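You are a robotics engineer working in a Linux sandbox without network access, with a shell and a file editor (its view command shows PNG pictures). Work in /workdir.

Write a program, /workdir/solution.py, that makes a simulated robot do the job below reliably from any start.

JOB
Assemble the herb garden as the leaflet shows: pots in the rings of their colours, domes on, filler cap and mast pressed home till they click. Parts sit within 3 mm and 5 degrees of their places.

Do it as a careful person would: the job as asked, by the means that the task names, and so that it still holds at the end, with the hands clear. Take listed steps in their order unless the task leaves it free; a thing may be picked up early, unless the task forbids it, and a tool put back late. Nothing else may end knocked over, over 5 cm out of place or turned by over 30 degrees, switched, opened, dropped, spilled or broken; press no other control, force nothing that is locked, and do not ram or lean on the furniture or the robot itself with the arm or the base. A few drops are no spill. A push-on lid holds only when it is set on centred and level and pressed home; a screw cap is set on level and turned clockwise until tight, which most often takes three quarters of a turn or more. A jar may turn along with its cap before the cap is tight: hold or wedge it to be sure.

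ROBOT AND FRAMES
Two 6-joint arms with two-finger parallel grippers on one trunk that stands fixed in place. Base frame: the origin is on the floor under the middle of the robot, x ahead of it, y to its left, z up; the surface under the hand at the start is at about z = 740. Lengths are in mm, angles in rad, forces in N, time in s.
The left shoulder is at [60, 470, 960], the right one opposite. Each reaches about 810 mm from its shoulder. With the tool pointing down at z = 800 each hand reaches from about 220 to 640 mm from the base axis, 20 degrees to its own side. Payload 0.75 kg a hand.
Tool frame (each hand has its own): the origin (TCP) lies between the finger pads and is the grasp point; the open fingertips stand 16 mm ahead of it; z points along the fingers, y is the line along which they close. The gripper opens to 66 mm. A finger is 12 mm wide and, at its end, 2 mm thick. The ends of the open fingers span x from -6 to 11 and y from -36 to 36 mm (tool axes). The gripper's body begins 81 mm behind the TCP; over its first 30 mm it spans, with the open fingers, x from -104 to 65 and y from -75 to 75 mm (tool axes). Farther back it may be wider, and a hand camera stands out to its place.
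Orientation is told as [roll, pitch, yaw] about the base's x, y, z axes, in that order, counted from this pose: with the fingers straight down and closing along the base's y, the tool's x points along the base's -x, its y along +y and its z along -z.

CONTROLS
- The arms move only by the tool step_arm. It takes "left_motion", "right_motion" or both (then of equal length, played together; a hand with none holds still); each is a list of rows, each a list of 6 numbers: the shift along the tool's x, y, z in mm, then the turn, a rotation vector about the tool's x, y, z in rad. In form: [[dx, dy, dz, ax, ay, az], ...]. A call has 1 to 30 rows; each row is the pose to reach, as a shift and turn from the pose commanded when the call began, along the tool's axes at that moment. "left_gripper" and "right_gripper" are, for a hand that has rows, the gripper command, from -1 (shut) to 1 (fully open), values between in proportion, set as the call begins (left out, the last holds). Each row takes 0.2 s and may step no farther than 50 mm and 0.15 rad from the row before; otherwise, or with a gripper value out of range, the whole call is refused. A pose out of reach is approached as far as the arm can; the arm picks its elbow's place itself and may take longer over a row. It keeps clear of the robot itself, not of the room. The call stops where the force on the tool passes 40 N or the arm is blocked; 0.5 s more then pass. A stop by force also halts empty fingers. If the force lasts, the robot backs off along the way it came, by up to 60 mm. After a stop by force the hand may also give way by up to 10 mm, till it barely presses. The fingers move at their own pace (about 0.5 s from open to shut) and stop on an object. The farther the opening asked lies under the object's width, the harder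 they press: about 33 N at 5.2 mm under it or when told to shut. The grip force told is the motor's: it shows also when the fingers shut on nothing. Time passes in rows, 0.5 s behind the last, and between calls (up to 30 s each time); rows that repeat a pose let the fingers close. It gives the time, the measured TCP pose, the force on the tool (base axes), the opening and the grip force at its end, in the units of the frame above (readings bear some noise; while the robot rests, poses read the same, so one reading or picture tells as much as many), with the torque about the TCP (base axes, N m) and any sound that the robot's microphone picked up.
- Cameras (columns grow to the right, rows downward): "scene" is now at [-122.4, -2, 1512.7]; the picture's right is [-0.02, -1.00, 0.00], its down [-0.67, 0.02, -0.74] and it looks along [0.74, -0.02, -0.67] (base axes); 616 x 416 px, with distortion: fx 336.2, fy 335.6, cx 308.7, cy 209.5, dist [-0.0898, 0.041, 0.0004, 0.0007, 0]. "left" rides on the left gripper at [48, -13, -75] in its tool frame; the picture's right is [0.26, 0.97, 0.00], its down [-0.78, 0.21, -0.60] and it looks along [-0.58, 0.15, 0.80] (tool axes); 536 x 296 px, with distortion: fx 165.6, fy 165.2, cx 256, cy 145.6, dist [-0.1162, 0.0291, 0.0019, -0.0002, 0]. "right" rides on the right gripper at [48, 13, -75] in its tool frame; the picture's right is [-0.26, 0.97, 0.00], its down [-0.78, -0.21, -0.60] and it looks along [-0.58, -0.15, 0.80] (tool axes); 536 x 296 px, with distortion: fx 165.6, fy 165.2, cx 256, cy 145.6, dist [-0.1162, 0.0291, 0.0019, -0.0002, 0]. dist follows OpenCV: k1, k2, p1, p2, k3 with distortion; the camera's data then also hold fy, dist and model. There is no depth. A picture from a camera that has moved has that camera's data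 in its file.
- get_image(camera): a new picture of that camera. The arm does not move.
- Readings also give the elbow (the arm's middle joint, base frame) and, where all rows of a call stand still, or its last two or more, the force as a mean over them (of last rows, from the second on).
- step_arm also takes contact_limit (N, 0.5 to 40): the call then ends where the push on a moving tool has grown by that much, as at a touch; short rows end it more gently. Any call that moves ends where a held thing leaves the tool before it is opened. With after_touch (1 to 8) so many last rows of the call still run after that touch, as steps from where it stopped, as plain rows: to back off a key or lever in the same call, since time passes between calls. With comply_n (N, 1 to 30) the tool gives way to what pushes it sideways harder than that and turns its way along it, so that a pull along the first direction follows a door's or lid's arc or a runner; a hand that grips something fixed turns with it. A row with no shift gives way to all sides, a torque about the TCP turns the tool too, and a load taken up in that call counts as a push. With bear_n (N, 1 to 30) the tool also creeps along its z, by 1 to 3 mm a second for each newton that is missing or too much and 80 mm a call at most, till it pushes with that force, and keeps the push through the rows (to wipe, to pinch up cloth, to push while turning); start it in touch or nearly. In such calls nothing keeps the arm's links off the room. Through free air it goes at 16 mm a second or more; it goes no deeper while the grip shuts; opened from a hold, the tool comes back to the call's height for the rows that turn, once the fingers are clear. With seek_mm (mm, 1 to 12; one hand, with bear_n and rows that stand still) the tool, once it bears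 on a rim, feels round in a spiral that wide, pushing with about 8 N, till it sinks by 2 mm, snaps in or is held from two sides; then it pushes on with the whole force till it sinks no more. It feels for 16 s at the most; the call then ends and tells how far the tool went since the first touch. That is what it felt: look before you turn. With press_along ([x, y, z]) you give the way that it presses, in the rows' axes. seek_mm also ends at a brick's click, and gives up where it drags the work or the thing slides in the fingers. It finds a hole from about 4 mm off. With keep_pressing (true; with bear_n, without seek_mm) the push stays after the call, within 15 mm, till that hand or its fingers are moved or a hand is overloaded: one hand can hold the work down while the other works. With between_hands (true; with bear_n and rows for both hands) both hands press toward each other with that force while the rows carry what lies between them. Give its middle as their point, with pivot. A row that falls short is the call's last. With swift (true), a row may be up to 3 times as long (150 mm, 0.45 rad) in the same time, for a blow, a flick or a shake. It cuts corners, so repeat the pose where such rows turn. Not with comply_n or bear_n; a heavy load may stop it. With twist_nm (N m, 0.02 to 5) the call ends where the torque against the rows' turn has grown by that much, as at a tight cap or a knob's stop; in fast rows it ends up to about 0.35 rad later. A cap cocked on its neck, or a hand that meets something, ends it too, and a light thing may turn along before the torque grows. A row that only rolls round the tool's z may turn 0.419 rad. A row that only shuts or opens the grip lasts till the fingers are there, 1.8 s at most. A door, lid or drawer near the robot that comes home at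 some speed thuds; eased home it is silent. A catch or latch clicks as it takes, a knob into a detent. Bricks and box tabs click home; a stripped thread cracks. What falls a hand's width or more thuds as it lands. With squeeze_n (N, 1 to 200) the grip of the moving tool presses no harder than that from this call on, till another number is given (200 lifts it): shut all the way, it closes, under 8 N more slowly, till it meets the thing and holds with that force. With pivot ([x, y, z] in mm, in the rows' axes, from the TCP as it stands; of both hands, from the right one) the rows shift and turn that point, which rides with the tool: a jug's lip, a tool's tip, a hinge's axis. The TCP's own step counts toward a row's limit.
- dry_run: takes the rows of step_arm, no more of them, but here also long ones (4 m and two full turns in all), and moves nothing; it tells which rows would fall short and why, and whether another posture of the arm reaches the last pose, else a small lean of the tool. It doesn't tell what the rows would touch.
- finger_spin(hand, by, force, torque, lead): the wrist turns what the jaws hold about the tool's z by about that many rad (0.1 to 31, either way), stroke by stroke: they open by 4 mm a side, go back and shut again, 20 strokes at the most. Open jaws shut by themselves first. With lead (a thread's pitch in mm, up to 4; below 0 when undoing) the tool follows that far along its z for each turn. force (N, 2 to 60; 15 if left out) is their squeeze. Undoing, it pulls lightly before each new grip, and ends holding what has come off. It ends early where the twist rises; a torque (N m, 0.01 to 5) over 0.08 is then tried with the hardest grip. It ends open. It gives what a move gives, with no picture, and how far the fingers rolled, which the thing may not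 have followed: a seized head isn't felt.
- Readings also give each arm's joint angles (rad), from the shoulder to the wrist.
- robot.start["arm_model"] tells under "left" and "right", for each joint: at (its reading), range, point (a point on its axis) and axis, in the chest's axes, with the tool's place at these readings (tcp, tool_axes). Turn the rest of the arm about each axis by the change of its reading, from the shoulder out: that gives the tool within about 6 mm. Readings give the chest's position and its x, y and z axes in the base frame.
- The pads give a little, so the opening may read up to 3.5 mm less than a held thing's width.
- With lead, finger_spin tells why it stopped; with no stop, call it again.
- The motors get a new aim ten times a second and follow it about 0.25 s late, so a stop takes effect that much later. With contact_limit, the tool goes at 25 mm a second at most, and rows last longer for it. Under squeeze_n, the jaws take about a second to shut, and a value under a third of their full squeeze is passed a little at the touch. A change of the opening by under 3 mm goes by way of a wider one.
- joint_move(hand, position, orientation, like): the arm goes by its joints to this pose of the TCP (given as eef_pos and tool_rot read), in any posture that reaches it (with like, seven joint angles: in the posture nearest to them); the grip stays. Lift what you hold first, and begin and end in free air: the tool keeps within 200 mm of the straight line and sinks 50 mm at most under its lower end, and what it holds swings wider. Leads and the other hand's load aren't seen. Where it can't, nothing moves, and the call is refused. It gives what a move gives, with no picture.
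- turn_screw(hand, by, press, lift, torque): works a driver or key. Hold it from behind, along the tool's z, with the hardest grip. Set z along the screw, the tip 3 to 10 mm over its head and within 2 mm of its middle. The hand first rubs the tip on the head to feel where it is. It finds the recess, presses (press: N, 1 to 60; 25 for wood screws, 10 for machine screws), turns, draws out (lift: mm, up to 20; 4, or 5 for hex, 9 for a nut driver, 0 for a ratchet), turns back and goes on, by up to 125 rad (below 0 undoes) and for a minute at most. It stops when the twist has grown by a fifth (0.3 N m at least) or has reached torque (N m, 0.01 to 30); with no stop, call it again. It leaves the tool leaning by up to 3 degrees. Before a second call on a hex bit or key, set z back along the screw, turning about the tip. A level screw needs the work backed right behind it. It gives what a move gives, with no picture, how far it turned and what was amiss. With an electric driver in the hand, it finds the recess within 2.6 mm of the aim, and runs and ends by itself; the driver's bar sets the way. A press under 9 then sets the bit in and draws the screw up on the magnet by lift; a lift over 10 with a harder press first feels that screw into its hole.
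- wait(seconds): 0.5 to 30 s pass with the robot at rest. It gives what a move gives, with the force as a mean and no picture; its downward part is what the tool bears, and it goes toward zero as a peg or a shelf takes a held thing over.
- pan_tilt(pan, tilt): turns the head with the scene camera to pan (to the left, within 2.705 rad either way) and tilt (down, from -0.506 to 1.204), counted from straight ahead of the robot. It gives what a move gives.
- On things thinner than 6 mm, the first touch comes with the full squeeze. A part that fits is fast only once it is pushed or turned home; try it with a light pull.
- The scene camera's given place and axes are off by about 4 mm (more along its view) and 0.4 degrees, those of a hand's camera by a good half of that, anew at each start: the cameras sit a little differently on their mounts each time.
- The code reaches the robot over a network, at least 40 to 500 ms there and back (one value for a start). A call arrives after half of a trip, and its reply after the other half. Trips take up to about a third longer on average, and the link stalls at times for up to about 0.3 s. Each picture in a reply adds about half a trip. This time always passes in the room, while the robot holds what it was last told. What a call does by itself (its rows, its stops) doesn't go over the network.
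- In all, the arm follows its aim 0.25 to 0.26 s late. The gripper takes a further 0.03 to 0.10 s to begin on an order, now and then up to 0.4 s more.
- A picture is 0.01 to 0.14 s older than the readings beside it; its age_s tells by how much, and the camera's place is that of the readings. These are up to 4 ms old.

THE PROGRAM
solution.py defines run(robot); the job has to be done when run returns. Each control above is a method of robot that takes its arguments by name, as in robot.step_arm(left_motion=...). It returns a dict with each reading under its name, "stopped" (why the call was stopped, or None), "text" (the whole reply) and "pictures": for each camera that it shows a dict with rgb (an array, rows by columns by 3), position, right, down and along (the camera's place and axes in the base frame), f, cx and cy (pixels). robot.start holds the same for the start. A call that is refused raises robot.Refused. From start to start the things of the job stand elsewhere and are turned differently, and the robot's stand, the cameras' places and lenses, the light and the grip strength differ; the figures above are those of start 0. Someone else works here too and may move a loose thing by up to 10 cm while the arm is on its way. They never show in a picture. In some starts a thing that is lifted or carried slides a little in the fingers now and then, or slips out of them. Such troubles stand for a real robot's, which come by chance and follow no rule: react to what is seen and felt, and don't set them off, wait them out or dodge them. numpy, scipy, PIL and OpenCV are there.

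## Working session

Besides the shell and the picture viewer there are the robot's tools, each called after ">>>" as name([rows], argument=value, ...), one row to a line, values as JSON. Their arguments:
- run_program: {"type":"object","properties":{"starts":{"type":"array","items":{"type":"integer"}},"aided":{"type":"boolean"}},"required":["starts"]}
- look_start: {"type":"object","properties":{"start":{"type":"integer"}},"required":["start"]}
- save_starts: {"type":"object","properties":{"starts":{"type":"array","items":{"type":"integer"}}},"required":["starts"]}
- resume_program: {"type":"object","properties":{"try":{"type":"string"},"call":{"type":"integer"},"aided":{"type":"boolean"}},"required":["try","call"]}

Start 0 reads:
time_s: 0.0
left_eef_pos: [350.5, 49.6, 1012.7]
left_tool_rot: [0.01, 0.009, -0.002]
left_contact_force: [-0.9, 0.0, 0.0]
left_wrist_torque: [-0.01, 0.01, 0.02]
left_opening: 66.0
left_gripper_force: 0.1
left_joint angles: [0.965, 0.586, 0.0, 0.864, 0.002, 1.703, 0.963]
left_elbow: [184.1, 290.2, 1179.2]
right_eef_pos: [428.3, -302.9, 1001.8]
right_tool_rot: [-0.007, 0.01, 0.001]
right_contact_force: [0.4, 0.5, 0.5]
right_wrist_torque: [0.05, -0.01, 0.02]
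right_opening: 66.1
right_gripper_force: 0.1
right_joint angles: [0.428, 0.173, 0.0, 1.546, -0.002, 1.436, 0.424]
right_elbow: [159.7, -424.7, 1248.1]
chest position: [-0.0, 0.0, 960.1]
chest axes: [[1.0, -0.0002, 0.0], [0.0002, 1.0, 0.0], [0.0, 0.0, 1.0]]
head pan, tilt: [-0.024, 0.731]
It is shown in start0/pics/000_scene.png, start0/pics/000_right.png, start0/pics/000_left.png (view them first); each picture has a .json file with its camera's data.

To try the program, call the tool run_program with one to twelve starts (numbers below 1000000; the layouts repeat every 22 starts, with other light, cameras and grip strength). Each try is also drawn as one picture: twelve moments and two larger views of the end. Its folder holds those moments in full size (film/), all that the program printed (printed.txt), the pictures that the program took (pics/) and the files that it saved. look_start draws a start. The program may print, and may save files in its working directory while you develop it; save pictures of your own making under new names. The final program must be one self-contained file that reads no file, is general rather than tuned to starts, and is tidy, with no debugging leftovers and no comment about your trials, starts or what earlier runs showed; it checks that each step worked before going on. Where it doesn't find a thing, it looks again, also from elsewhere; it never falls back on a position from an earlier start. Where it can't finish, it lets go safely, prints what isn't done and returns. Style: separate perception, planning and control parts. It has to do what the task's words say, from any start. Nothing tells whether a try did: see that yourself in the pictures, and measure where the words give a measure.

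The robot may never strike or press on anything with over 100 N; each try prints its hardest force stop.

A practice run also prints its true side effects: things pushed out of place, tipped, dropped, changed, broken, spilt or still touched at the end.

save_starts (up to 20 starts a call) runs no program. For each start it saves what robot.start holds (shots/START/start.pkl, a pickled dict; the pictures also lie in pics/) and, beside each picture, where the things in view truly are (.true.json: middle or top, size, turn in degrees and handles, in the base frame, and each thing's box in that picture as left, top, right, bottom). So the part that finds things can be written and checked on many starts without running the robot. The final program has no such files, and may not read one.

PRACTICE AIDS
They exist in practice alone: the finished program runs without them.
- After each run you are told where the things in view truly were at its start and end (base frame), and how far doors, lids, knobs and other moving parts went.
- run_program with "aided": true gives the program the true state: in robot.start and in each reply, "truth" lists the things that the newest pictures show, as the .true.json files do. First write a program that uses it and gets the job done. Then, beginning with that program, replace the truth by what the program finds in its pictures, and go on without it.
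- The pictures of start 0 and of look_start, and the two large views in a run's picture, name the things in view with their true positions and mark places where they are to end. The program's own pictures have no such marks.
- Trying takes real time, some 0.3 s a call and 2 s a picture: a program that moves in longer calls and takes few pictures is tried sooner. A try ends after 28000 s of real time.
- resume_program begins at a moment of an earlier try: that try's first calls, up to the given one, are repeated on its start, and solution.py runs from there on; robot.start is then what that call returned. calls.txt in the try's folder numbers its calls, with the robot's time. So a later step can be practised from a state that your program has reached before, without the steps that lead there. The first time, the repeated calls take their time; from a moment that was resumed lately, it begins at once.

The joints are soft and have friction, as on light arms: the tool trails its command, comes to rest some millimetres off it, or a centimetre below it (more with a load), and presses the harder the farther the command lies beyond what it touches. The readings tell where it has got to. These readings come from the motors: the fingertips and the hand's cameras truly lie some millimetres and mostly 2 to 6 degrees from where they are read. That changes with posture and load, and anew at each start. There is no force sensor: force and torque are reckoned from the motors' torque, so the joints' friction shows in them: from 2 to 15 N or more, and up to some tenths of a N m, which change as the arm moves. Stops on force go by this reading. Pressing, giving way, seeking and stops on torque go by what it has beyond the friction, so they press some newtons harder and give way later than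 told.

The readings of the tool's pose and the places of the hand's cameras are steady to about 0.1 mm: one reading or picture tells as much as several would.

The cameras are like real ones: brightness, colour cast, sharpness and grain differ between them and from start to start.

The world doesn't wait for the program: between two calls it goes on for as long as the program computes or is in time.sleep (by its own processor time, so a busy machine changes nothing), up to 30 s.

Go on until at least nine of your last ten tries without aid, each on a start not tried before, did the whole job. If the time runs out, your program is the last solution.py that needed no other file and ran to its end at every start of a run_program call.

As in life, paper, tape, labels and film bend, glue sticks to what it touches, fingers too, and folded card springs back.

```bash
cd /workdir; ls -laR . | head -60; cat start0/pics/*.json; nproc; free -g
```

```text
.:
total 16
drwxr-xr-x  4 agent agent 4096 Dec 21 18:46 .
drwxr-xr-x 22 root  root  4096 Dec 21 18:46 ..
drwxr-xr-x  2 agent agent 4096 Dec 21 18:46 pics
drwxr-xr-x  3 agent agent 4096 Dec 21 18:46 start0

./pics:
total 8
drwxr-xr-x 2 agent agent 4096 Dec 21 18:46 .
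drwxr-xr-x 4 agent agent 4096 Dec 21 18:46 ..

./start0:
total 12
drwxr-xr-x 3 agent agent 4096 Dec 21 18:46 .
drwxr-xr-x 4 agent agent 4096 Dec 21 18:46 ..
drwxr-xr-x 2 agent agent 4096 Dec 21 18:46 pics

./start0/pics:
total 756
drwxr-xr-x 2 agent agent   4096 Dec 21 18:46 .
drwxr-xr-x 3 agent agent   4096 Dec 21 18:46 ..
-rw-r--r-- 1 agent agent    271 Jan  1  1970 000_left.json
-rw-r--r-- 1 agent agent 207620 Jan  1  1970 000_left.png
-rw-r--r-- 1 agent agent    275 Jan  1  1970 000_right.json
-rw-r--r-- 1 agent agent 223694 Jan  1  1970 000_right.png
-rw-r--r-- 1 agent agent    274 Jan  1  1970 000_scene.json
-rw-r--r-- 1 agent agent 318601 Jan  1  1970 000_scene.png
{"position": [303.9, 37.1, 1087.9], "right": [-0.2544, 0.967, 0.0119], "down": [0.7806, 0.198, 0.5929], "along": [0.571, 0.1601, -0.8052], "f": 165.6, "cx": 256.0, "cy": 145.6, "fy": 165.2, "dist": [-0.1162, 0.0291, 0.0019, -0.0002, 0], "model": "radial", "age_s": 0.019}{"position": [380.9, -290.8, 1077.7], "right": [0.2547, 0.967, -0.009], "down": [0.7815, -0.2004, 0.5908], "along": [0.5695, -0.1575, -0.8068], "f": 165.6, "cx": 256.0, "cy": 145.6, "fy": 165.2, "dist": [-0.1162, 0.0291, 0.0019, -0.0002, 0], "model": "radial", "age_s": 0.04}{"position": [-122.4, -2.0, 1512.7], "right": [-0.0245, -0.9997, 0.0], "down": [-0.6675, 0.0164, -0.7444], "along": [0.7442, -0.0183, -0.6677], "f": 336.2, "cx": 308.7, "cy": 209.5, "fy": 335.6, "dist": [-0.0898, 0.041, 0.0004, 0.0007, 0], "model": "radial", "age_s": 0.018}2
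               total        used        free      shared  buff/cache   available
Mem:               3           0           3           0           0           3
Swap:              0           0           0
```

View /workdir/start0/pics/000_scene.png

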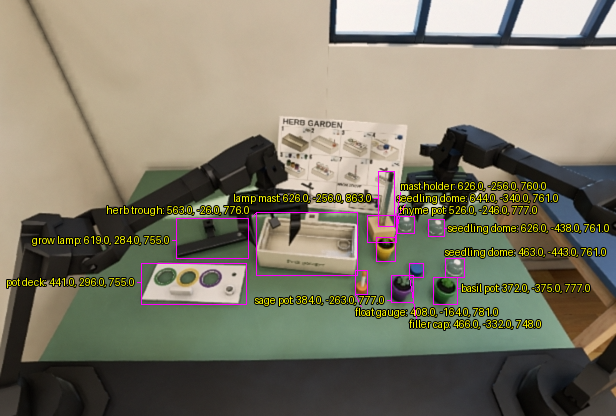

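View /workdir/start0/pics/000_right.png

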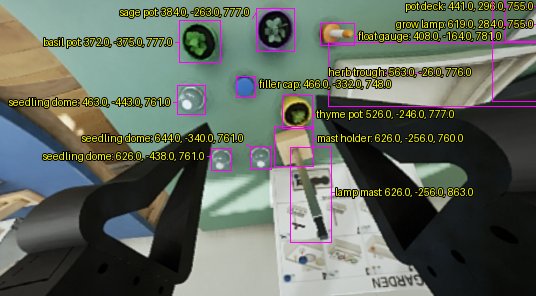

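View /workdir/start0/pics/000_left.png

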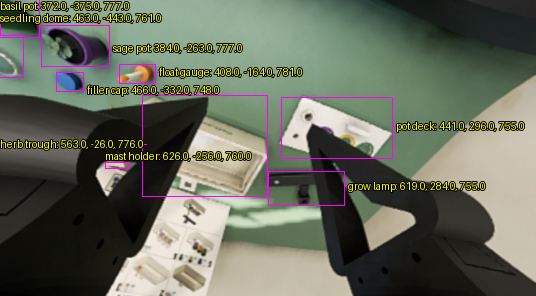

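>>> save_starts(starts=[0,1,2,3,4,5,6,7])

```text
shots/0: start.pkl, pics/000_scene.true.json, pics/000_right.true.json, pics/000_left.true.json
shots/1: start.pkl, pics/000_scene.true.json, pics/000_right.true.json, pics/000_left.true.json
shots/2: start.pkl, pics/000_scene.true.json, pics/000_right.true.json, pics/000_left.true.json
shots/3: start.pkl, pics/000_scene.true.json, pics/000_right.true.json, pics/000_left.true.json
shots/4: start.pkl, pics/000_scene.true.json, pics/000_right.true.json, pics/000_left.true.json
shots/5: start.pkl, pics/000_scene.true.json, pics/000_right.true.json, pics/000_left.true.json
shots/6: start.pkl, pics/000_scene.true.json, pics/000_right.true.json, pics/000_left.true.json
shots/7: start.pkl, pics/000_scene.true.json, pics/000_right.true.json, pics/000_left.true.json
```

```bash
cd /workdir; ls -R shots | head -40; cat shots/0/pics/*scene*.true.json; python3 -c "
import pickle
d=pickle.load(open('shots/0/start.pkl','rb'))
for k,v in d.items():
    if k=='pictures':
        for c,p in v.items(): print(c,{a:(b if a!='rgb' else b.shape) for a,b in p.items()})
    else: print(k,':',v)
"; python3 --version; pip list 2>/dev/null
```

```text
shots:
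0
1
2
3
4
5
6
7

shots/0:
pics
start.pkl

shots/0/pics:
000_left.json
000_left.png
000_left.true.json
000_right.json
000_right.png
000_right.true.json
000_scene.json
000_scene.png
000_scene.true.json

shots/1:
pics
start.pkl

shots/1/pics:
000_left.json
000_left.png
000_left.true.json
000_right.json
000_right.png
000_right.true.json
000_scene.json
000_scene.png
000_scene.true.json

{"time_s": 0.0, "things": [{"name": "herb trough", "centre": [563.0, -26.0, 776.0], "size": [280.0, 177.0, 72.0], "yaw": -98.0, "tilt": 0, "foot_top_z": [740.0, 812.0], "box": [256, 212, 357, 275]}, {"name": "float gauge", "centre": [408.0, -164.0, 781.0], "size": [30.0, 30.0, 82.0], "yaw": -105.0, "tilt": 0, "foot_top_z": [740.0, 822.0], "box": [355, 270, 367, 294]}, {"name": "pot deck", "centre": [441.0, 296.0, 755.0], "size": [264.0, 124.0, 30.0], "yaw": -93.0, "tilt": 0, "foot_top_z": [740.0, 770.0], "box": [141, 263, 246, 304]}, {"name": "basil pot", "centre": [372.0, -375.0, 777.0], "size": [55.0, 55.0, 75.0], "yaw": -56.0, "tilt": 0, "foot_top_z": [740.0, 815.0], "box": [433, 277, 457, 304]}, {"name": "seedling dome", "centre": [463.0, -443.0, 761.0], "size": [48.0, 48.0, 43.0], "yaw": -100.0, "tilt": 0, "foot_top_z": [740.0, 783.0], "box": [445, 258, 464, 277]}, {"name": "thyme pot", "centre": [526.0, -246.0, 777.0], "size": [55.0, 55.0, 75.0], "yaw": -81.0, "tilt": 0, "foot_top_z": [740.0, 815.0], "box": [376, 237, 395, 261]}, {"name": "seedling dome", "centre": [644.0, -340.0, 761.0], "size": [48.0, 48.0, 43.0], "yaw": -78.0, "tilt": 0, "foot_top_z": [740.0, 783.0], "box": [397, 216, 414, 233]}, {"name": "sage pot", "centre": [384.0, -263.0, 777.0], "size": [55.0, 55.0, 75.0], "yaw": -54.0, "tilt": 0, "foot_top_z": [740.0, 815.0], "box": [391, 275, 413, 302]}, {"name": "seedling dome",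 "centre": [626.0, -438.0, 761.0], "size": [48.0, 48.0, 43.0], "yaw": -52.0, "tilt": 0, "foot_top_z": [740.0, 783.0], "box": [428, 219, 444, 236]}, {"name": "grow lamp", "centre": [619.0, 284.0, 755.0], "size": [220.0, 111.0, 30.0], "yaw": -72.0, "tilt": 0, "foot_top_z": [740.0, 770.0], "box": [176, 218, 248, 258]}, {"name": "filler cap", "centre": [466.0, -332.0, 748.0], "size": [36.0, 36.0, 17.0], "yaw": -66.0, "tilt": 0, "foot_top_z": [740.0, 757.0], "box": [409, 263, 423, 277]}, {"name": "lamp mast", "centre": [626.0, -256.0, 863.0], "size": [16.0, 16.0, 230.0], "yaw": -82.0, "tilt": 0, "foot_top_z": [748.0, 978.0], "box": [378, 171, 394, 226]}, {"name": "mast holder", "centre": [626.0, -256.0, 760.0], "size": [70.0, 70.0, 40.0], "yaw": -82.0, "tilt": 0, "foot_top_z": [740.0, 780.0], "box": [367, 215, 396, 242]}]}stopped : None
text : time_s: 0.0
left_eef_pos: [350.5, 49.6, 1012.7]
left_tool_rot: [0.01, 0.009, -0.002]
left_contact_force: [-0.9, 0.0, 0.0]
left_wrist_torque: [-0.01, 0.01, 0.02]
left_opening: 66.0
left_gripper_force: 0.1
left_joint angles: [0.965, 0.586, 0.0, 0.864, 0.002, 1.703, 0.963]
left_elbow: [184.1, 290.2, 1179.2]
right_eef_pos: [428.3, -302.9, 1001.8]
right_tool_rot: [-0.007, 0.01, 0.001]
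right_contact_force: [0.4, 0.5, 0.5]
right_wrist_torque: [0.05, -0.01, 0.02]
right_opening: 66.1
right_gripper_force: 0.1
right_joint angles: [0.428, 0.173, 0.0, 1.546, -0.002, 1.436, 0.424]
right_elbow: [159.7, -424.7, 1248.1]
chest position: [-0.0, 0.0, 960.1]
chest axes: [[1.0, -0.0002, 0.0], [0.0002, 1.0, 0.0], [0.0, 0.0, 1.0]]
head pan, tilt: [-0.024, 0.731]
time_s : 0.0
left_eef_pos : [350.5, 49.6, 1012.7]
left_tool_rot : [0.01, 0.009, -0.002]
left_contact_force : [-0.9, 0.0, 0.0]
left_wrist_torque : [-0.01, 0.01, 0.02]
left_opening : 66.0
left_gripper_force : 0.1
left_joint angles : [0.965, 0.586, 0.0, 0.864, 0.002, 1.703, 0.963]
left_elbow : [184.1, 290.2, 1179.2]
right_eef_pos : [428.3, -302.9, 1001.8]
right_tool_rot : [-0.007, 0.01, 0.001]
right_contact_force : [0.4, 0.5, 0.5]
right_wrist_torque : [0.05, -0.01, 0.02]
right_opening : 66.1
right_gripper_force : 0.1
right_joint angles : [0.428, 0.173, 0.0, 1.546, -0.002, 1.436, 0.424]
right_elbow : [159.7, -424.7, 1248.1]
chest position : [-0.0, 0.0, 960.1]
chest axes : [[1.0, -0.0002, 0.0], [0.0002, 1.0, 0.0], [0.0, 0.0, 1.0]]
head pan, tilt : [-0.024, 0.731]
scene {'position': array([-122.4,   -2. , 1512.7]), 'right': array([-0.0245, -0.9997,  0.    ]), 'down': array([-0.6675,  0.0164, -0.7444]), 'along': array([ 0.7442, -0.0183, -0.6677]), 'f': 336.2, 'cx': 308.7, 'cy': 209.5, 'fy': 335.6, 'dist': array([-0.0898,  0.041 ,  0.0004,  0.0007,  0.    ]), 'model': 'radial', 'age_s': 0.018, 'rgb': (416, 616, 3)}
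right {'position': array([ 380.9, -290.8, 1077.7]), 'right': array([ 0.2547,  0.967 , -0.009 ]), 'down': array([ 0.7815, -0.2004,  0.5908]), 'along': array([ 0.5695, -0.1575, -0.8068]), 'f': 165.6, 'cx': 256.0, 'cy': 145.6, 'fy': 165.2, 'dist': array([-0.1162,  0.0291,  0.0019, -0.0002,  0.    ]), 'model': 'radial', 'age_s': 0.04, 'rgb': (296, 536, 3)}
left {'position': array([ 303.9,   37.1, 1087.9]), 'right': array([-0.2544,  0.967 ,  0.0119]), 'down': array([0.7806, 0.198 , 0.5929]), 'along': array([ 0.571 ,  0.1601, -0.8052]), 'f': 165.6, 'cx': 256.0, 'cy': 145.6, 'fy': 165.2, 'dist': array([-0.1162,  0.0291,  0.0019, -0.0002,  0.    ]), 'model': 'radial', 'age_s': 0.019, 'rgb': (296, 536, 3)}
arm_model : {'left': {'at': [0.96534, 0.58695, 0.0, 0.86429, 0.00157, 1.70362, 0.9636], 'range': [[-3.05433, 3.05433], [-1.81514, 1.22173], [0.0, 0.0], [0.03491, 3.10669], [-3.05433, 3.05433], [-1.8326, 2.19911], [-3.05433, 3.05433]], 'point': [[60.0, 470.0, -48.0], [60.0, 470.0, 0.0], [60.0, 470.0, 0.0], [182.8, 292.6, 216.8], [295.8, 129.3, 240.6], [352.3, 47.7, 252.6], [351.4, 48.8, 147.8]], 'axis': [[0.0, 0.0, -1.0], [0.8222, 0.5691, 0.0], [0.0, 0.0, 0.0], [0.8222, 0.5691, 0.0], [-0.5651, 0.8164, -0.1192], [0.8223, 0.569, -0.0015], [0.0089, -0.0101, 0.9999]], 'slides': [False, False, False, False, False, False, False], 'tcp': [350.6, 49.7, 52.8], 'tool_axes': [[-1.0, 0.001, 0.0081], [0.0011, 0.9999, 0.0101], [-0.0081, 0.0101, -0.9999]]}, 'right': {'at': [0.42691, 0.17226, 0.0, 1.54566, -0.00192, 1.43658, 0.42481], 'range': [[-3.05433, 3.05433], [-1.81514, 1.22173], [0.0, 0.0], [0.03491, 3.10669], [-3.05433, 3.05433], [-1.8326, 2.19911], [-3.05433, 3.05433]], 'point': [[60.0, -470.0, -48.1], [60.0, -470.0, 0.0], [60.0, -470.0, 0.0], [160.2, -424.4, 285.4], [340.3, -342.5, 256.1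], [430.3, -301.5, 241.4], [429.2, -302.3, 136.7]], 'axis': [[0.0, 0.0, 1.0], [-0.4141, 0.9102, 0.0], [0.0, 0.0, 0.0], [-0.4141, 0.9102, 0.0], [0.9004, 0.4096, -0.1465], [-0.4143, 0.9101, -0.0019], [-0.0109, -0.0071, -0.9999]], 'slides': [False, False, False, False, False, False, False], 'tcp': [428.2, -302.9, 41.7], 'tool_axes': [[-0.9999, -0.0016, 0.0101], [-0.0016, 1.0, -0.007], [-0.0101, -0.007, -0.9999]]}}
Python 3.13.15
```

```bash
cd /workdir; python3 -c "
import cv2,numpy,scipy,PIL
print(cv2.__version__,numpy.__version__,scipy.__version__,PIL.__version__)
import pickle, numpy as np
ims=[]
for i in range(8):
    d=pickle.load(open(f'shots/{i}/start.pkl','rb'))
    ims.append(d['pictures']['scene']['rgb'])
    p=d['pictures']['scene']; print(i,p['position'],p['f'],p['rgb'].shape,d['pictures']['left']['f'],d['pictures']['left']['rgb'].shape,d['left_eef_pos'],d['right_eef_pos'])
m=np.vstack([np.hstack(ims[0:2]),np.hstack(ims[2:4]),np.hstack(ims[4:6]),np.hstack(ims[6:8])])
cv2.imwrite('m.png',m[:,:,::-1])
c=ims[0][100:320,120:480]
cv2.imwrite('c.png',cv2.resize(c,None,fx=4,fy=4,interpolation=cv2.INTER_CUBIC)[:,:,::-1])
"; python3 -c "import matplotlib" ; python3 -c "import torch"; python3 -c "import numba"; which gcc g++ cc
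```

```text
4.12.0 2.3.5 1.16.1 12.3.0
0 [-122.4   -2.  1512.7] 336.2 (416, 616, 3) 165.6 (296, 536, 3) [350.5, 49.6, 1012.7] [428.3, -302.9, 1001.8]
1 [-123.5   -5.4 1510.8] 331.9 (416, 616, 3) 165.6 (296, 536, 3) [343.8, 85.4, 1035.0] [342.4, -240.4, 1016.6]
2 [-139.4   12.3 1489.9] 252.6 (416, 616, 3) 165.6 (296, 536, 3) [342.9, 90.1, 1031.6] [355.0, -221.6, 1020.0]
3 [-129.4   -1.6 1500.9] 308.0 (416, 616, 3) 165.6 (296, 536, 3) [334.0, 118.8, 1026.7] [260.9, -127.9, 1082.1]
4 [-127.     2.6 1504.6] 262.2 (416, 616, 3) 165.6 (296, 536, 3) [348.6, 58.1, 970.7] [357.4, -217.7, 1055.6]
5 [-131.3   -5.3 1498.4] 298.0 (416, 616, 3) 165.6 (296, 536, 3) [345.3, 79.2, 1009.4] [336.9, -248.6, 1078.4]
6 [-131.5  -15.5 1500.2] 245.7 (416, 616, 3) 165.6 (296, 536, 3) [342.5, 90.2, 1032.1] [392.0, -232.9, 1024.1]
7 [-124.    15.4 1512.2] 254.4 (416, 616, 3) 165.6 (296, 536, 3) [284.0, 57.9, 1048.1] [362.2, -209.8, 1054.4]Traceback (most recent call last):
  File "<string>", line 1, in <module>
    import matplotlib
ModuleNotFoundError: No module named 'matplotlib'
Traceback (most recent call last):
  File "<string>", line 1, in <module>
    import torch
ModuleNotFoundError: No module named 'torch'
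Traceback (most recent call last):
  File "<string>", line 1, in <module>
    import numba
ModuleNotFoundError: No module named 'numba'
which: no gcc in (/usr/local/sbin:/usr/local/bin:/usr/sbin:/usr/bin:/sbin:/bin)
which: no g++ in (/usr/local/sbin:/usr/local/bin:/usr/sbin:/usr/bin:/sbin:/bin)
which: no cc in (/usr/local/sbin:/usr/local/bin:/usr/sbin:/usr/bin:/sbin:/bin)
```

View /workdir/m.png

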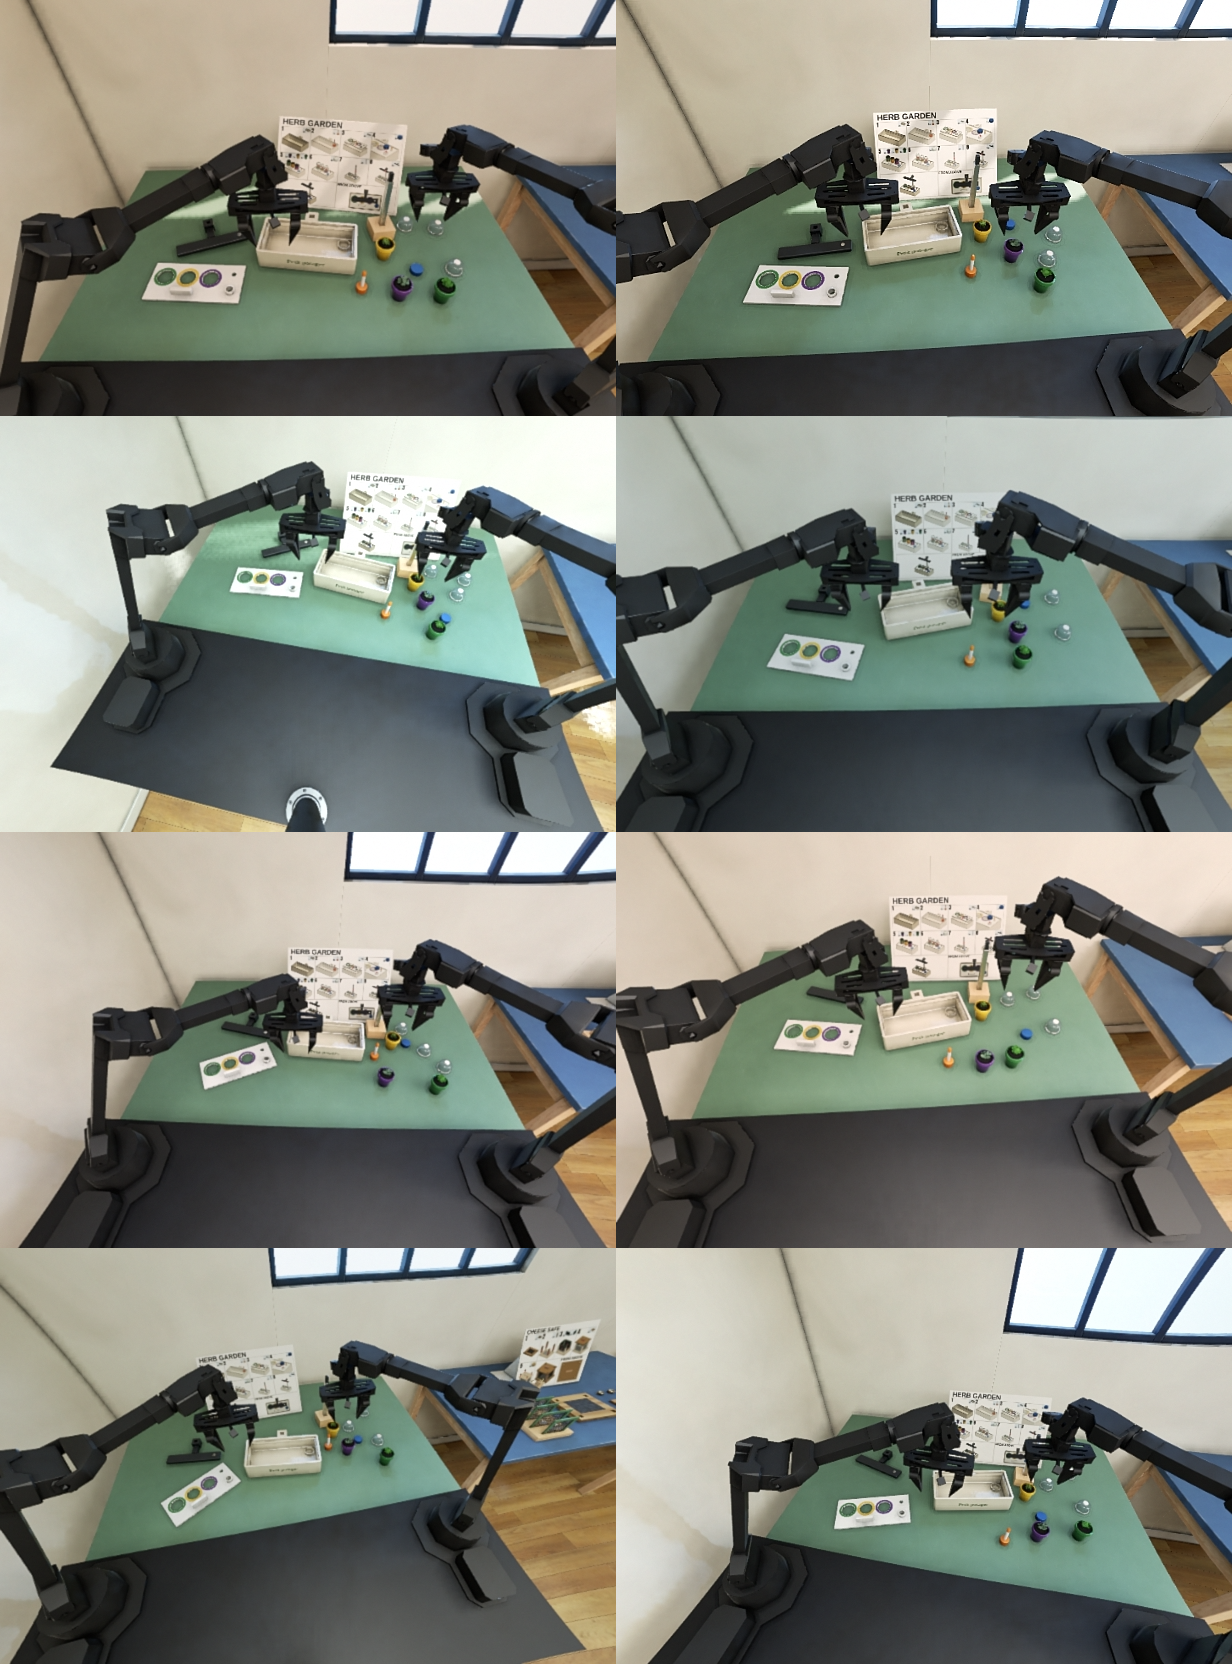

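View /workdir/c.png

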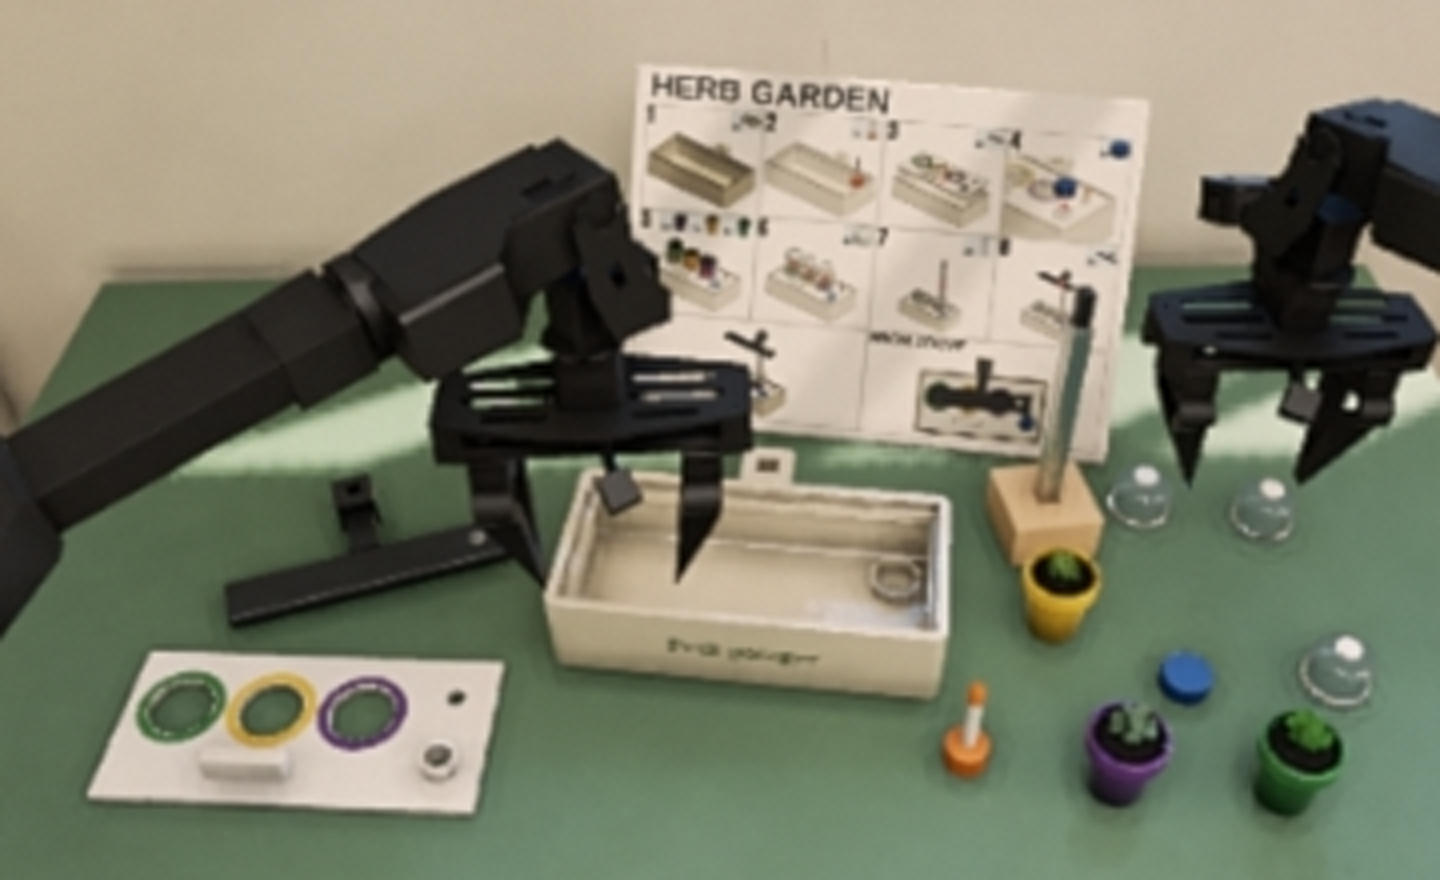

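>>> save_starts(starts=[8,9,10,11,12,13,14,15,16,17,18,19,20,21])

```text
shots/8: start.pkl, pics/000_scene.true.json, pics/000_right.true.json, pics/000_left.true.json
shots/9: start.pkl, pics/000_scene.true.json, pics/000_right.true.json, pics/000_left.true.json
shots/10: start.pkl, pics/000_scene.true.json, pics/000_right.true.json, pics/000_left.true.json
shots/11: start.pkl, pics/000_scene.true.json, pics/000_right.true.json, pics/000_left.true.json
shots/12: start.pkl, pics/000_scene.true.json, pics/000_right.true.json, pics/000_left.true.json
shots/13: start.pkl, pics/000_scene.true.json, pics/000_right.true.json, pics/000_left.true.json
shots/14: start.pkl, pics/000_scene.true.json, pics/000_right.true.json, pics/000_left.true.json
shots/15: start.pkl, pics/000_scene.true.json, pics/000_right.true.json, pics/000_left.true.json
shots/16: start.pkl, pics/000_scene.true.json, pics/000_right.true.json, pics/000_left.true.json
shots/17: start.pkl, pics/000_scene.true.json, pics/000_right.true.json, pics/000_left.true.json
shots/18: start.pkl, pics/000_scene.true.json, pics/000_right.true.json, pics/000_left.true.json
shots/19: start.pkl, pics/000_scene.true.json, pics/000_right.true.json, pics/000_left.true.json
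shots/20: start.pkl, pics/000_scene.true.json, pics/000_right.true.json, pics/000_left.true.json
shots/21: start.pkl, pics/000_scene.true.json, pics/000_right.true.json, pics/000_left.true.json
```

>>> look_start(start=1)

```text
time_s: 0.0
left_eef_pos: [343.8, 85.4, 1035.0]
left_tool_rot: [0.012, 0.007, 0.0]
left_contact_force: [-1.3, -0.2, 0.0]
left_wrist_torque: [-0.04, -0.04, 0.02]
left_opening: 65.8
left_gripper_force: 0.1
left_joint angles: [0.935, 0.443, 0.0, 1.031, 0.0, 1.682, 0.934]
left_elbow: [167.6, 322.9, 1205.7]
right_eef_pos: [342.4, -240.4, 1016.6]
right_tool_rot: [-0.007, 0.005, 0.004]
right_contact_force: [0.5, -1.9, 0.7]
right_wrist_torque: [0.0, 0.05, -0.02]
right_opening: 66.1
right_gripper_force: 0.0
right_joint angles: [0.684, 0.03, 0.0, 1.681, -0.002, 1.44, 0.681]
right_elbow: [113.2, -428.5, 1256.7]
chest position: [-0.0, 0.0, 960.1]
chest axes: [[1.0, 0.0, 0.0], [0.0, 1.0, 0.0], [0.0, 0.0, 1.0]]
head pan, tilt: [-0.065, 0.754]
pictures: runs/003_start1/pics/000_scene.png, runs/003_start1/pics/000_right.png, runs/003_start1/pics/000_left.png
```

```bash
cd /workdir; python3 -c "
import json,collections
D=collections.defaultdict(list)
for i in range(22):
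    T={}
    for c in ['scene','left','right']:
        for t in json.load(open(f'shots/{i}/pics/000_{c}.true.json'))['things']:
            T[(t['name'],tuple(t['centre']))]=t
    for t in T.values():
        D[t['name']].append((i,*[int(x) for x in t['centre']],int(t['yaw'])))
        extra=set(t)-{'name','centre','size','yaw','tilt','foot_top_z','box'}
        if extra: print(i,t)
for k,v in D.items(): print(k,' '.join(f'{a}:({b},{c},{d},{e})' for a,b,c,d,e in v))
"
```

```text
herb trough 0:(563,-26,776,-98) 1:(578,-9,776,-82) 2:(554,-40,776,-98) 3:(566,-15,776,-78) 4:(579,-43,776,-94) 5:(530,-39,776,-80) 6:(506,-43,776,-97) 7:(550,-40,776,-79) 8:(558,-15,776,-90) 9:(579,-30,776,-101) 10:(590,-9,776,-100) 11:(586,-11,776,-76) 12:(533,-23,776,-113) 13:(507,-27,776,-120) 14:(542,-12,776,-101) 15:(540,-7,776,-84) 16:(500,-11,776,-101) 17:(506,4,776,-90) 18:(544,-37,776,-86) 19:(549,-37,776,-103) 20:(575,-39,776,-93) 21:(499,-17,776,-76)
float gauge 0:(408,-164,781,-105) 1:(429,-175,781,-70) 2:(399,-166,781,-75) 3:(366,-146,781,-120) 4:(502,-224,781,-84) 5:(360,-109,781,-99) 6:(521,-230,781,-79) 7:(355,-167,781,-88) 8:(339,-120,781,-52) 9:(467,-257,781,-93) 10:(354,-183,781,-127) 11:(382,-119,781,-85) 12:(428,-241,781,-97) 13:(454,-234,781,-95) 14:(425,-214,781,-66) 15:(443,-237,781,-130) 16:(353,-207,781,-107) 17:(362,-212,781,-89) 18:(513,-242,781,-88) 19:(466,-257,781,-104) 20:(418,-190,781,-90) 21:(325,-158,781,-91)
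pot deck 0:(441,296,755,-93) 1:(418,308,755,-95) 2:(471,287,755,-86) 3:(396,311,755,-101) 4:(455,285,755,-65) 5:(492,305,755,-99) 6:(405,277,755,-57) 7:(394,297,755,-73) 8:(447,306,755,-110) 9:(425,319,755,-71) 10:(477,318,755,-89) 11:(429,320,755,-101) 12:(440,310,755,-88) 13:(443,314,755,-83) 14:(539,337,755,-93) 15:(516,340,755,-84) 16:(479,327,755,-98) 17:(467,296,755,-93) 18:(484,295,755,-107) 19:(394,291,755,-87) 20:(430,308,755,-85) 21:(478,298,755,-100)
basil pot 0:(372,-375,777,-56) 1:(369,-361,777,-88) 2:(349,-330,777,-96) 3:(358,-292,777,-51) 4:(361,-415,777,-59) 5:(348,-302,777,-55) 6:(401,-430,777,-68) 7:(417,-421,777,-118) 8:(376,-350,777,-108) 9:(457,-423,777,-68) 10:(406,-414,777,-70) 11:(373,-304,777,-114) 12:(445,-442,777,-125) 13:(346,-282,777,-124) 14:(386,-418,777,-68) 15:(357,-402,777,-99) 16:(376,-367,777,-96) 17:(380,-336,777,-99) 18:(369,-289,777,-84) 19:(463,-412,777,-89) 20:(360,-323,777,-96) 21:(378,-398,777,-96)
seedling dome 0:(463,-443,761,-100) 0:(644,-340,761,-78) 0:(626,-438,761,-52) 1:(455,-408,761,-126) 1:(692,-324,761,-63) 1:(548,-461,761,-74) 2:(539,-436,761,-66) 2:(641,-344,761,-107) 2:(624,-476,761,-109) 3:(462,-457,761,-56) 3:(677,-347,761,-92) 3:(621,-469,761,-109) 4:(453,-475,761,-100) 4:(647,-357,761,-73) 4:(531,-421,761,-90) 5:(474,-476,761,-77) 5:(611,-352,761,-78) 5:(640,-457,761,-75) 6:(510,-444,761,-105) 6:(614,-348,761,-104) 6:(697,-449,761,-68) 7:(539,-464,761,-97) 7:(631,-346,761,-100) 7:(710,-454,761,-86) 8:(487,-435,761,-83) 8:(646,-339,761,-103) 8:(635,-424,761,-70) 9:(552,-457,761,-123) 9:(668,-351,761,-62) 9:(654,-423,761,-86) 10:(547,-450,761,-116) 10:(635,-325,761,-98) 10:(730,-373,761,-95) 11:(445,-407,761,-79) 11:(724,-363,761,-69) 11:(649,-469,761,-64) 12:(548,-478,761,-78) 12:(619,-353,761,-91) 12:(619,-448,761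,-95) 13:(448,-476,761,-103) 13:(714,-361,761,-110) 13:(551,-428,761,-122) 14:(491,-440,761,-91) 14:(645,-335,761,-81) 14:(636,-404,761,-92) 15:(493,-436,761,-114) 15:(636,-348,761,-54) 15:(660,-463,761,-93) 16:(547,-474,761,-71) 16:(635,-345,761,-83) 16:(710,-443,761,-106) 17:(474,-432,761,-85) 17:(642,-322,761,-100) 17:(558,-443,761,-101) 18:(446,-460,761,-56) 18:(644,-350,761,-77) 18:(526,-428,761,-90) 19:(539,-440,761,-93) 19:(675,-331,761,-87) 19:(611,-453,761,-66) 20:(421,-466,761,-98) 20:(627,-356,761,-81) 20:(661,-462,761,-95) 21:(463,-465,761,-62) 21:(701,-354,761,-64) 21:(655,-461,761,-107)
thyme pot 0:(526,-246,777,-81) 1:(561,-229,777,-110) 2:(550,-269,777,-87) 3:(540,-260,777,-75) 4:(560,-296,777,-91) 5:(544,-243,777,-75) 6:(591,-267,777,-84) 7:(560,-252,777,-78) 8:(543,-229,777,-118) 9:(579,-234,777,-82) 10:(552,-273,777,-72) 11:(552,-246,777,-93) 12:(531,-237,777,-100) 13:(528,-243,777,-100) 14:(541,-230,777,-78) 15:(522,-215,777,-79) 16:(551,-256,777,-88) 17:(540,-218,777,-86) 18:(600,-227,777,-94) 19:(556,-241,777,-88) 20:(546,-273,777,-95) 21:(553,-227,777,-91)
sage pot 0:(384,-263,777,-54) 1:(477,-304,777,-96) 2:(468,-301,777,-97) 3:(451,-299,777,-87) 4:(389,-241,777,-109) 5:(339,-210,777,-106) 6:(483,-300,777,-86) 7:(390,-276,777,-94) 8:(332,-198,777,-93) 9:(390,-330,777,-60) 10:(462,-327,777,-96) 11:(460,-334,777,-89) 12:(358,-244,777,-75) 13:(442,-306,777,-59) 14:(343,-225,777,-71) 15:(356,-209,777,-109) 16:(476,-343,777,-85) 17:(482,-321,777,-103) 18:(451,-325,777,-84) 19:(382,-276,777,-105) 20:(451,-304,777,-67) 21:(378,-323,777,-84)
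grow lamp 0:(619,284,755,-72) 1:(574,283,755,-84) 2:(696,271,755,-59) 3:(629,341,755,-100) 4:(665,276,755,-104) 5:(711,262,755,-111) 6:(612,315,755,-96) 7:(652,341,755,-108) 8:(681,274,755,-60) 9:(645,270,755,-91) 10:(645,340,755,-88) 11:(646,287,755,-84) 12:(637,299,755,-82) 13:(628,347,755,-72) 14:(737,289,755,-58) 15:(758,276,755,-111) 16:(652,304,755,-81) 17:(671,281,755,-100) 18:(686,322,755,-98) 19:(556,322,755,-94) 20:(604,264,755,-82) 21:(658,328,755,-102)
filler cap 0:(466,-332,748,-66) 1:(608,-333,748,-74) 2:(424,-383,748,-55) 3:(598,-364,748,-92) 4:(572,-358,748,-92) 5:(454,-379,748,-55) 6:(535,-365,748,-86) 7:(473,-302,748,-126) 8:(427,-250,748,-66) 9:(500,-346,748,-86) 10:(527,-360,748,-91) 11:(569,-392,748,-110) 12:(448,-321,748,-117) 13:(457,-390,748,-83) 14:(464,-292,748,-83) 15:(542,-306,748,-87) 16:(561,-377,748,-99) 17:(432,-247,748,-120) 18:(524,-297,748,-87) 19:(560,-312,748,-84) 20:(493,-391,748,-77) 21:(538,-308,748,-112)
lamp mast 0:(626,-256,863,-82) 1:(672,-215,863,-88) 2:(635,-245,863,-90) 3:(647,-253,863,-104) 4:(639,-246,863,-91) 5:(648,-251,863,-95) 6:(686,-256,863,-83) 7:(651,-254,863,-95) 8:(642,-244,863,-92) 9:(666,-263,863,-83) 10:(663,-224,863,-110) 11:(651,-236,863,-101) 12:(626,-264,863,-80) 13:(628,-261,863,-95) 14:(628,-253,863,-85) 15:(628,-238,863,-74) 16:(635,-251,863,-81) 17:(625,-200,863,-97) 18:(693,-228,863,-89) 19:(652,-254,863,-90) 20:(641,-241,863,-102) 21:(643,-267,863,-91)
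mast holder 0:(626,-256,760,-82) 1:(672,-215,760,-88) 2:(635,-245,760,-90) 4:(639,-246,760,-91) 5:(648,-251,760,-95) 6:(686,-256,760,-83) 7:(651,-254,760,-95) 9:(666,-263,760,-83) 10:(663,-224,760,-110) 11:(651,-236,760,-101) 12:(626,-264,760,-80) 13:(628,-261,760,-95) 14:(628,-253,760,-85) 15:(628,-238,760,-74) 16:(635,-251,760,-81) 17:(625,-200,760,-97) 18:(693,-228,760,-89) 19:(652,-254,760,-90) 20:(641,-241,760,-102) 21:(643,-267,760,-91)
```

```bash
cd /workdir; cat > solution.py <<'EOF'
import numpy as np, pickle, os, sys
from scipy.spatial.transform import Rotation as Rot
R0=np.diag([-1.,1,-1])
def rotm(rpy): return Rot.from_euler('xyz',rpy).as_matrix()@R0
class Arm:
    def __init__(s,robot,name):
        s.r=robot; s.n=name; s.last=robot.start
        s.p=np.array(robot.start[name+'_eef_pos'],float); s.R=rotm(robot.start[name+'_tool_rot'])
    def go(s,p,rpy,grip=None,step=40,hold=2,**kw):
        R=rotm(rpy); p=np.array(p,float)
        d=s.R.T@(p-s.p); w=Rot.from_matrix(s.R.T@R).as_rotvec()
        n=int(max(1,np.ceil(np.linalg.norm(d)/step),np.ceil(np.linalg.norm(w)/0.13)))
        rows=[list(np.r_[d,w]*(i+1)/n) for i in range(n)]; rows+=[rows[-1]]*hold
        a={s.n+'_motion':rows}
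        if grip is not None: a[s.n+'_gripper']=grip
        o=s.r.step_arm(**a,**kw); s.p=p; s.R=R; s.last=o
        print(s.n,'cmd',p,rpy,'->',o[s.n+'_eef_pos'],o[s.n+'_tool_rot'],o[s.n+'_contact_force'],o['stopped'],list(o['pictures']),o['time_s'])
        return o
def run(robot):
    print([a for a in dir(robot) if not a.startswith('__')])
    L=Arm(robot,'left'); R=Arm(robot,'right')
    o=L.go([400,300,1000],[0,0,0]); print(o['text']); print(o.keys())
    o=robot.get_image(camera='scene'); print(o['text']); print(o.keys())
    R.go([500,-200,1050],[0,0,0])
    R.go([600,-100,1020],[0,-0.7,0])
    robot.get_image(camera='right')
    R.go([680,-30,950],[0,-0.8,0])
    robot.get_image(camera='right')
    R.go([680,-130,950],[0,-0.8,0])
    robot.get_image(camera='right')
    R.go([680,-130,880],[0,-0.8,0])
    robot.get_image(camera='right')
    R.go([680,-30,880],[0,-0.8,0])
    robot.get_image(camera='right')
    R.go([550,-30,950],[0,0,0])
    o=robot.dry_run(right_motion=[[0,0,50,0,0,0],[-500,0,50,0,0,0]]); print(o)
EOF
```

```text
(no output)
```

>>> run_program(starts=[0], aided=true)

```text
start 0: the program ran to its end; ended at 14 s after 15 calls; force stops 0; side effects: none; picture: runs/004_start0/film.png
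truly, at the start (base frame, mm): herb trough middle [563.0, -26.0, 776.0], turned -98.0 degrees; float gauge middle [408.0, -164.0, 781.0], turned -105.0 degrees; pot deck middle [441.0, 296.0, 755.0], turned -93.0 degrees; basil pot middle [372.0, -375.0, 777.0], turned -56.0 degrees; seedling dome middle [463.0, -443.0, 761.0], turned -100.0 degrees; thyme pot middle [526.0, -246.0, 777.0], turned -81.0 degrees; seedling dome middle [644.0, -340.0, 761.0], turned -78.0 degrees; sage pot middle [384.0, -263.0, 777.0], turned -54.0 degrees; seedling dome middle [626.0, -438.0, 761.0], turned -52.0 degrees; grow lamp middle [619.0, 284.0, 755.0], turned -72.0 degrees; filler cap middle [466.0, -332.0, 748.0], turned -66.0 degrees; lamp mast middle [626.0, -256.0, 863.0], turned -82.0 degrees; mast holder middle [626.0, -256.0, 760.0], turned -82.0 degrees
truly, at the end (base frame, mm): herb trough middle [563.0, -26.0, 776.0], turned -98.0 degrees; float gauge middle [408.0, -164.0, 781.0], turned -105.0 degrees; pot deck middle [441.0, 296.0, 755.0], turned -93.0 degrees; basil pot middle [372.0, -375.0, 777.0], turned -56.0 degrees; seedling dome middle [463.0, -443.0, 761.0], turned -100.0 degrees; thyme pot middle [526.0, -246.0, 777.0], turned -81.0 degrees; seedling dome middle [644.0, -340.0, 761.0], turned -78.0 degrees; sage pot middle [384.0, -263.0, 777.0], turned -54.0 degrees; seedling dome middle [626.0, -438.0, 761.0], turned -52.0 degrees; grow lamp middle [619.0, 284.0, 755.0], turned -72.0 degrees; filler cap middle [466.0, -332.0, 748.0], turned -66.0 degrees; lamp mast middle [626.0, -256.0, 863.0], turned -82.0 degrees; mast holder middle [626.0, -256.0, 760.0], turned -82.0 degrees; leaflet middle [829.0, -134.0, 873.0], turned -100.0 degrees
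24, -0.002] [-6.4, -6.0, -0.9] None [] 12.2
right cmd [550. -30. 950.] [0, 0, 0] -> [547.0, -87.3, 980.0] [0.002, -0.337, 0.004] [-2.1, -1.9, -0.3] None [] 13.6
{'stopped': None, 'text': 'right hand would fall short: row 2 (row 2: the arm is stretched; short by 495.0 mm and 0.0 rad; no clear posture reaches the last pose from here)', 'right hand would fall short': 'row 2 (row 2: the arm is stretched; short by 495.0 mm and 0.0 rad; no clear posture reaches the last pose from here)', 'truth': [{'name': 'herb trough', 'centre': [563.0, -26.0, 776.0], 'size': [280.0, 177.0, 72.0], 'yaw': -98.0, 'tilt': 0, 'foot_top_z': [740.0, 812.0]}, {'name': 'float gauge', 'centre': [408.0, -164.0, 781.0], 'size': [30.0, 30.0, 82.0], 'yaw': -105.0, 'tilt': 0, 'foot_top_z': [740.0, 822.0]}, {'name': 'pot deck', 'centre': [441.0, 296.0, 755.0], 'size': [264.0, 124.0, 30.0], 'yaw': -93.0, 'tilt': 0, 'foot_top_z': [740.0, 770.0]}, {'name': 'basil pot', 'centre': [372.0, -375.0, 777.0], 'size': [55.0, 55.0, 75.0], 'yaw': -56.0, 'tilt': 0, 'foot_top_z': [740.0, 815.0]}, {'name': 'seedling dome', 'centre': [463.0, -443.0, 761.0], 'size': [48.0, 48.0, 43.0], 'yaw': -100.0, 'tilt': 0, 'foot_top_z': [740.0, 783.0]}, {'name': 'thyme pot', 'centre': [526.0, -246.0, 777.0], 'size': [55.0, 55.0, 75.0], 'yaw': -81.0, 'tilt': 0, 'foot_top_z': [740.0, 815.0]}, {'name': 'seedling dome', 'centre': [644.0, -340.0, 761.0], 'size': [48.0, 48.0, 43.0], 'yaw': -78.0, 'tilt': 0, 'foot_top_z': [740.0, 783.0]}, {'name': 'sage pot', 'centre': [384.0, -263.0, 777.0], 'size': [55.0, 55.0, 75.0], 'yaw': -54.0, 'tilt': 0, 'foot_top_z': [740.0, 815.0]}, {'name': 'seedling dome', 'centre': [626.0, -438.0, 761.0], 'size': [48.0, 48.0, 43.0], 'yaw': -52.0, 'tilt': 0, 'foot_top_z': [740.0, 783.0]}, {'name': 'grow lamp', 'centre':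 [619.0, 284.0, 755.0], 'size': [220.0, 111.0, 30.0], 'yaw': -72.0, 'tilt': 0, 'foot_top_z': [740.0, 770.0]}, {'name': 'filler cap', 'centre': [466.0, -332.0, 748.0], 'size': [36.0, 36.0, 17.0], 'yaw': -66.0, 'tilt': 0, 'foot_top_z': [740.0, 757.0]}, {'name': 'lamp mast', 'centre': [626.0, -256.0, 863.0], 'size': [16.0, 16.0, 230.0], 'yaw': -82.0, 'tilt': 0, 'foot_top_z': [748.0, 978.0]}, {'name': 'mast holder', 'centre': [626.0, -256.0, 760.0], 'size': [70.0, 70.0, 40.0], 'yaw': -82.0, 'tilt': 0, 'foot_top_z': [740.0, 780.0]}, {'name': 'leaflet', 'centre': [829.0, -134.0, 873.0], 'size': [420.0, 193.0, 265.0], 'yaw': -100.0, 'tilt': 0, 'foot_top_z': [740.0, 1005.0]}], 'pictures': {}}
```

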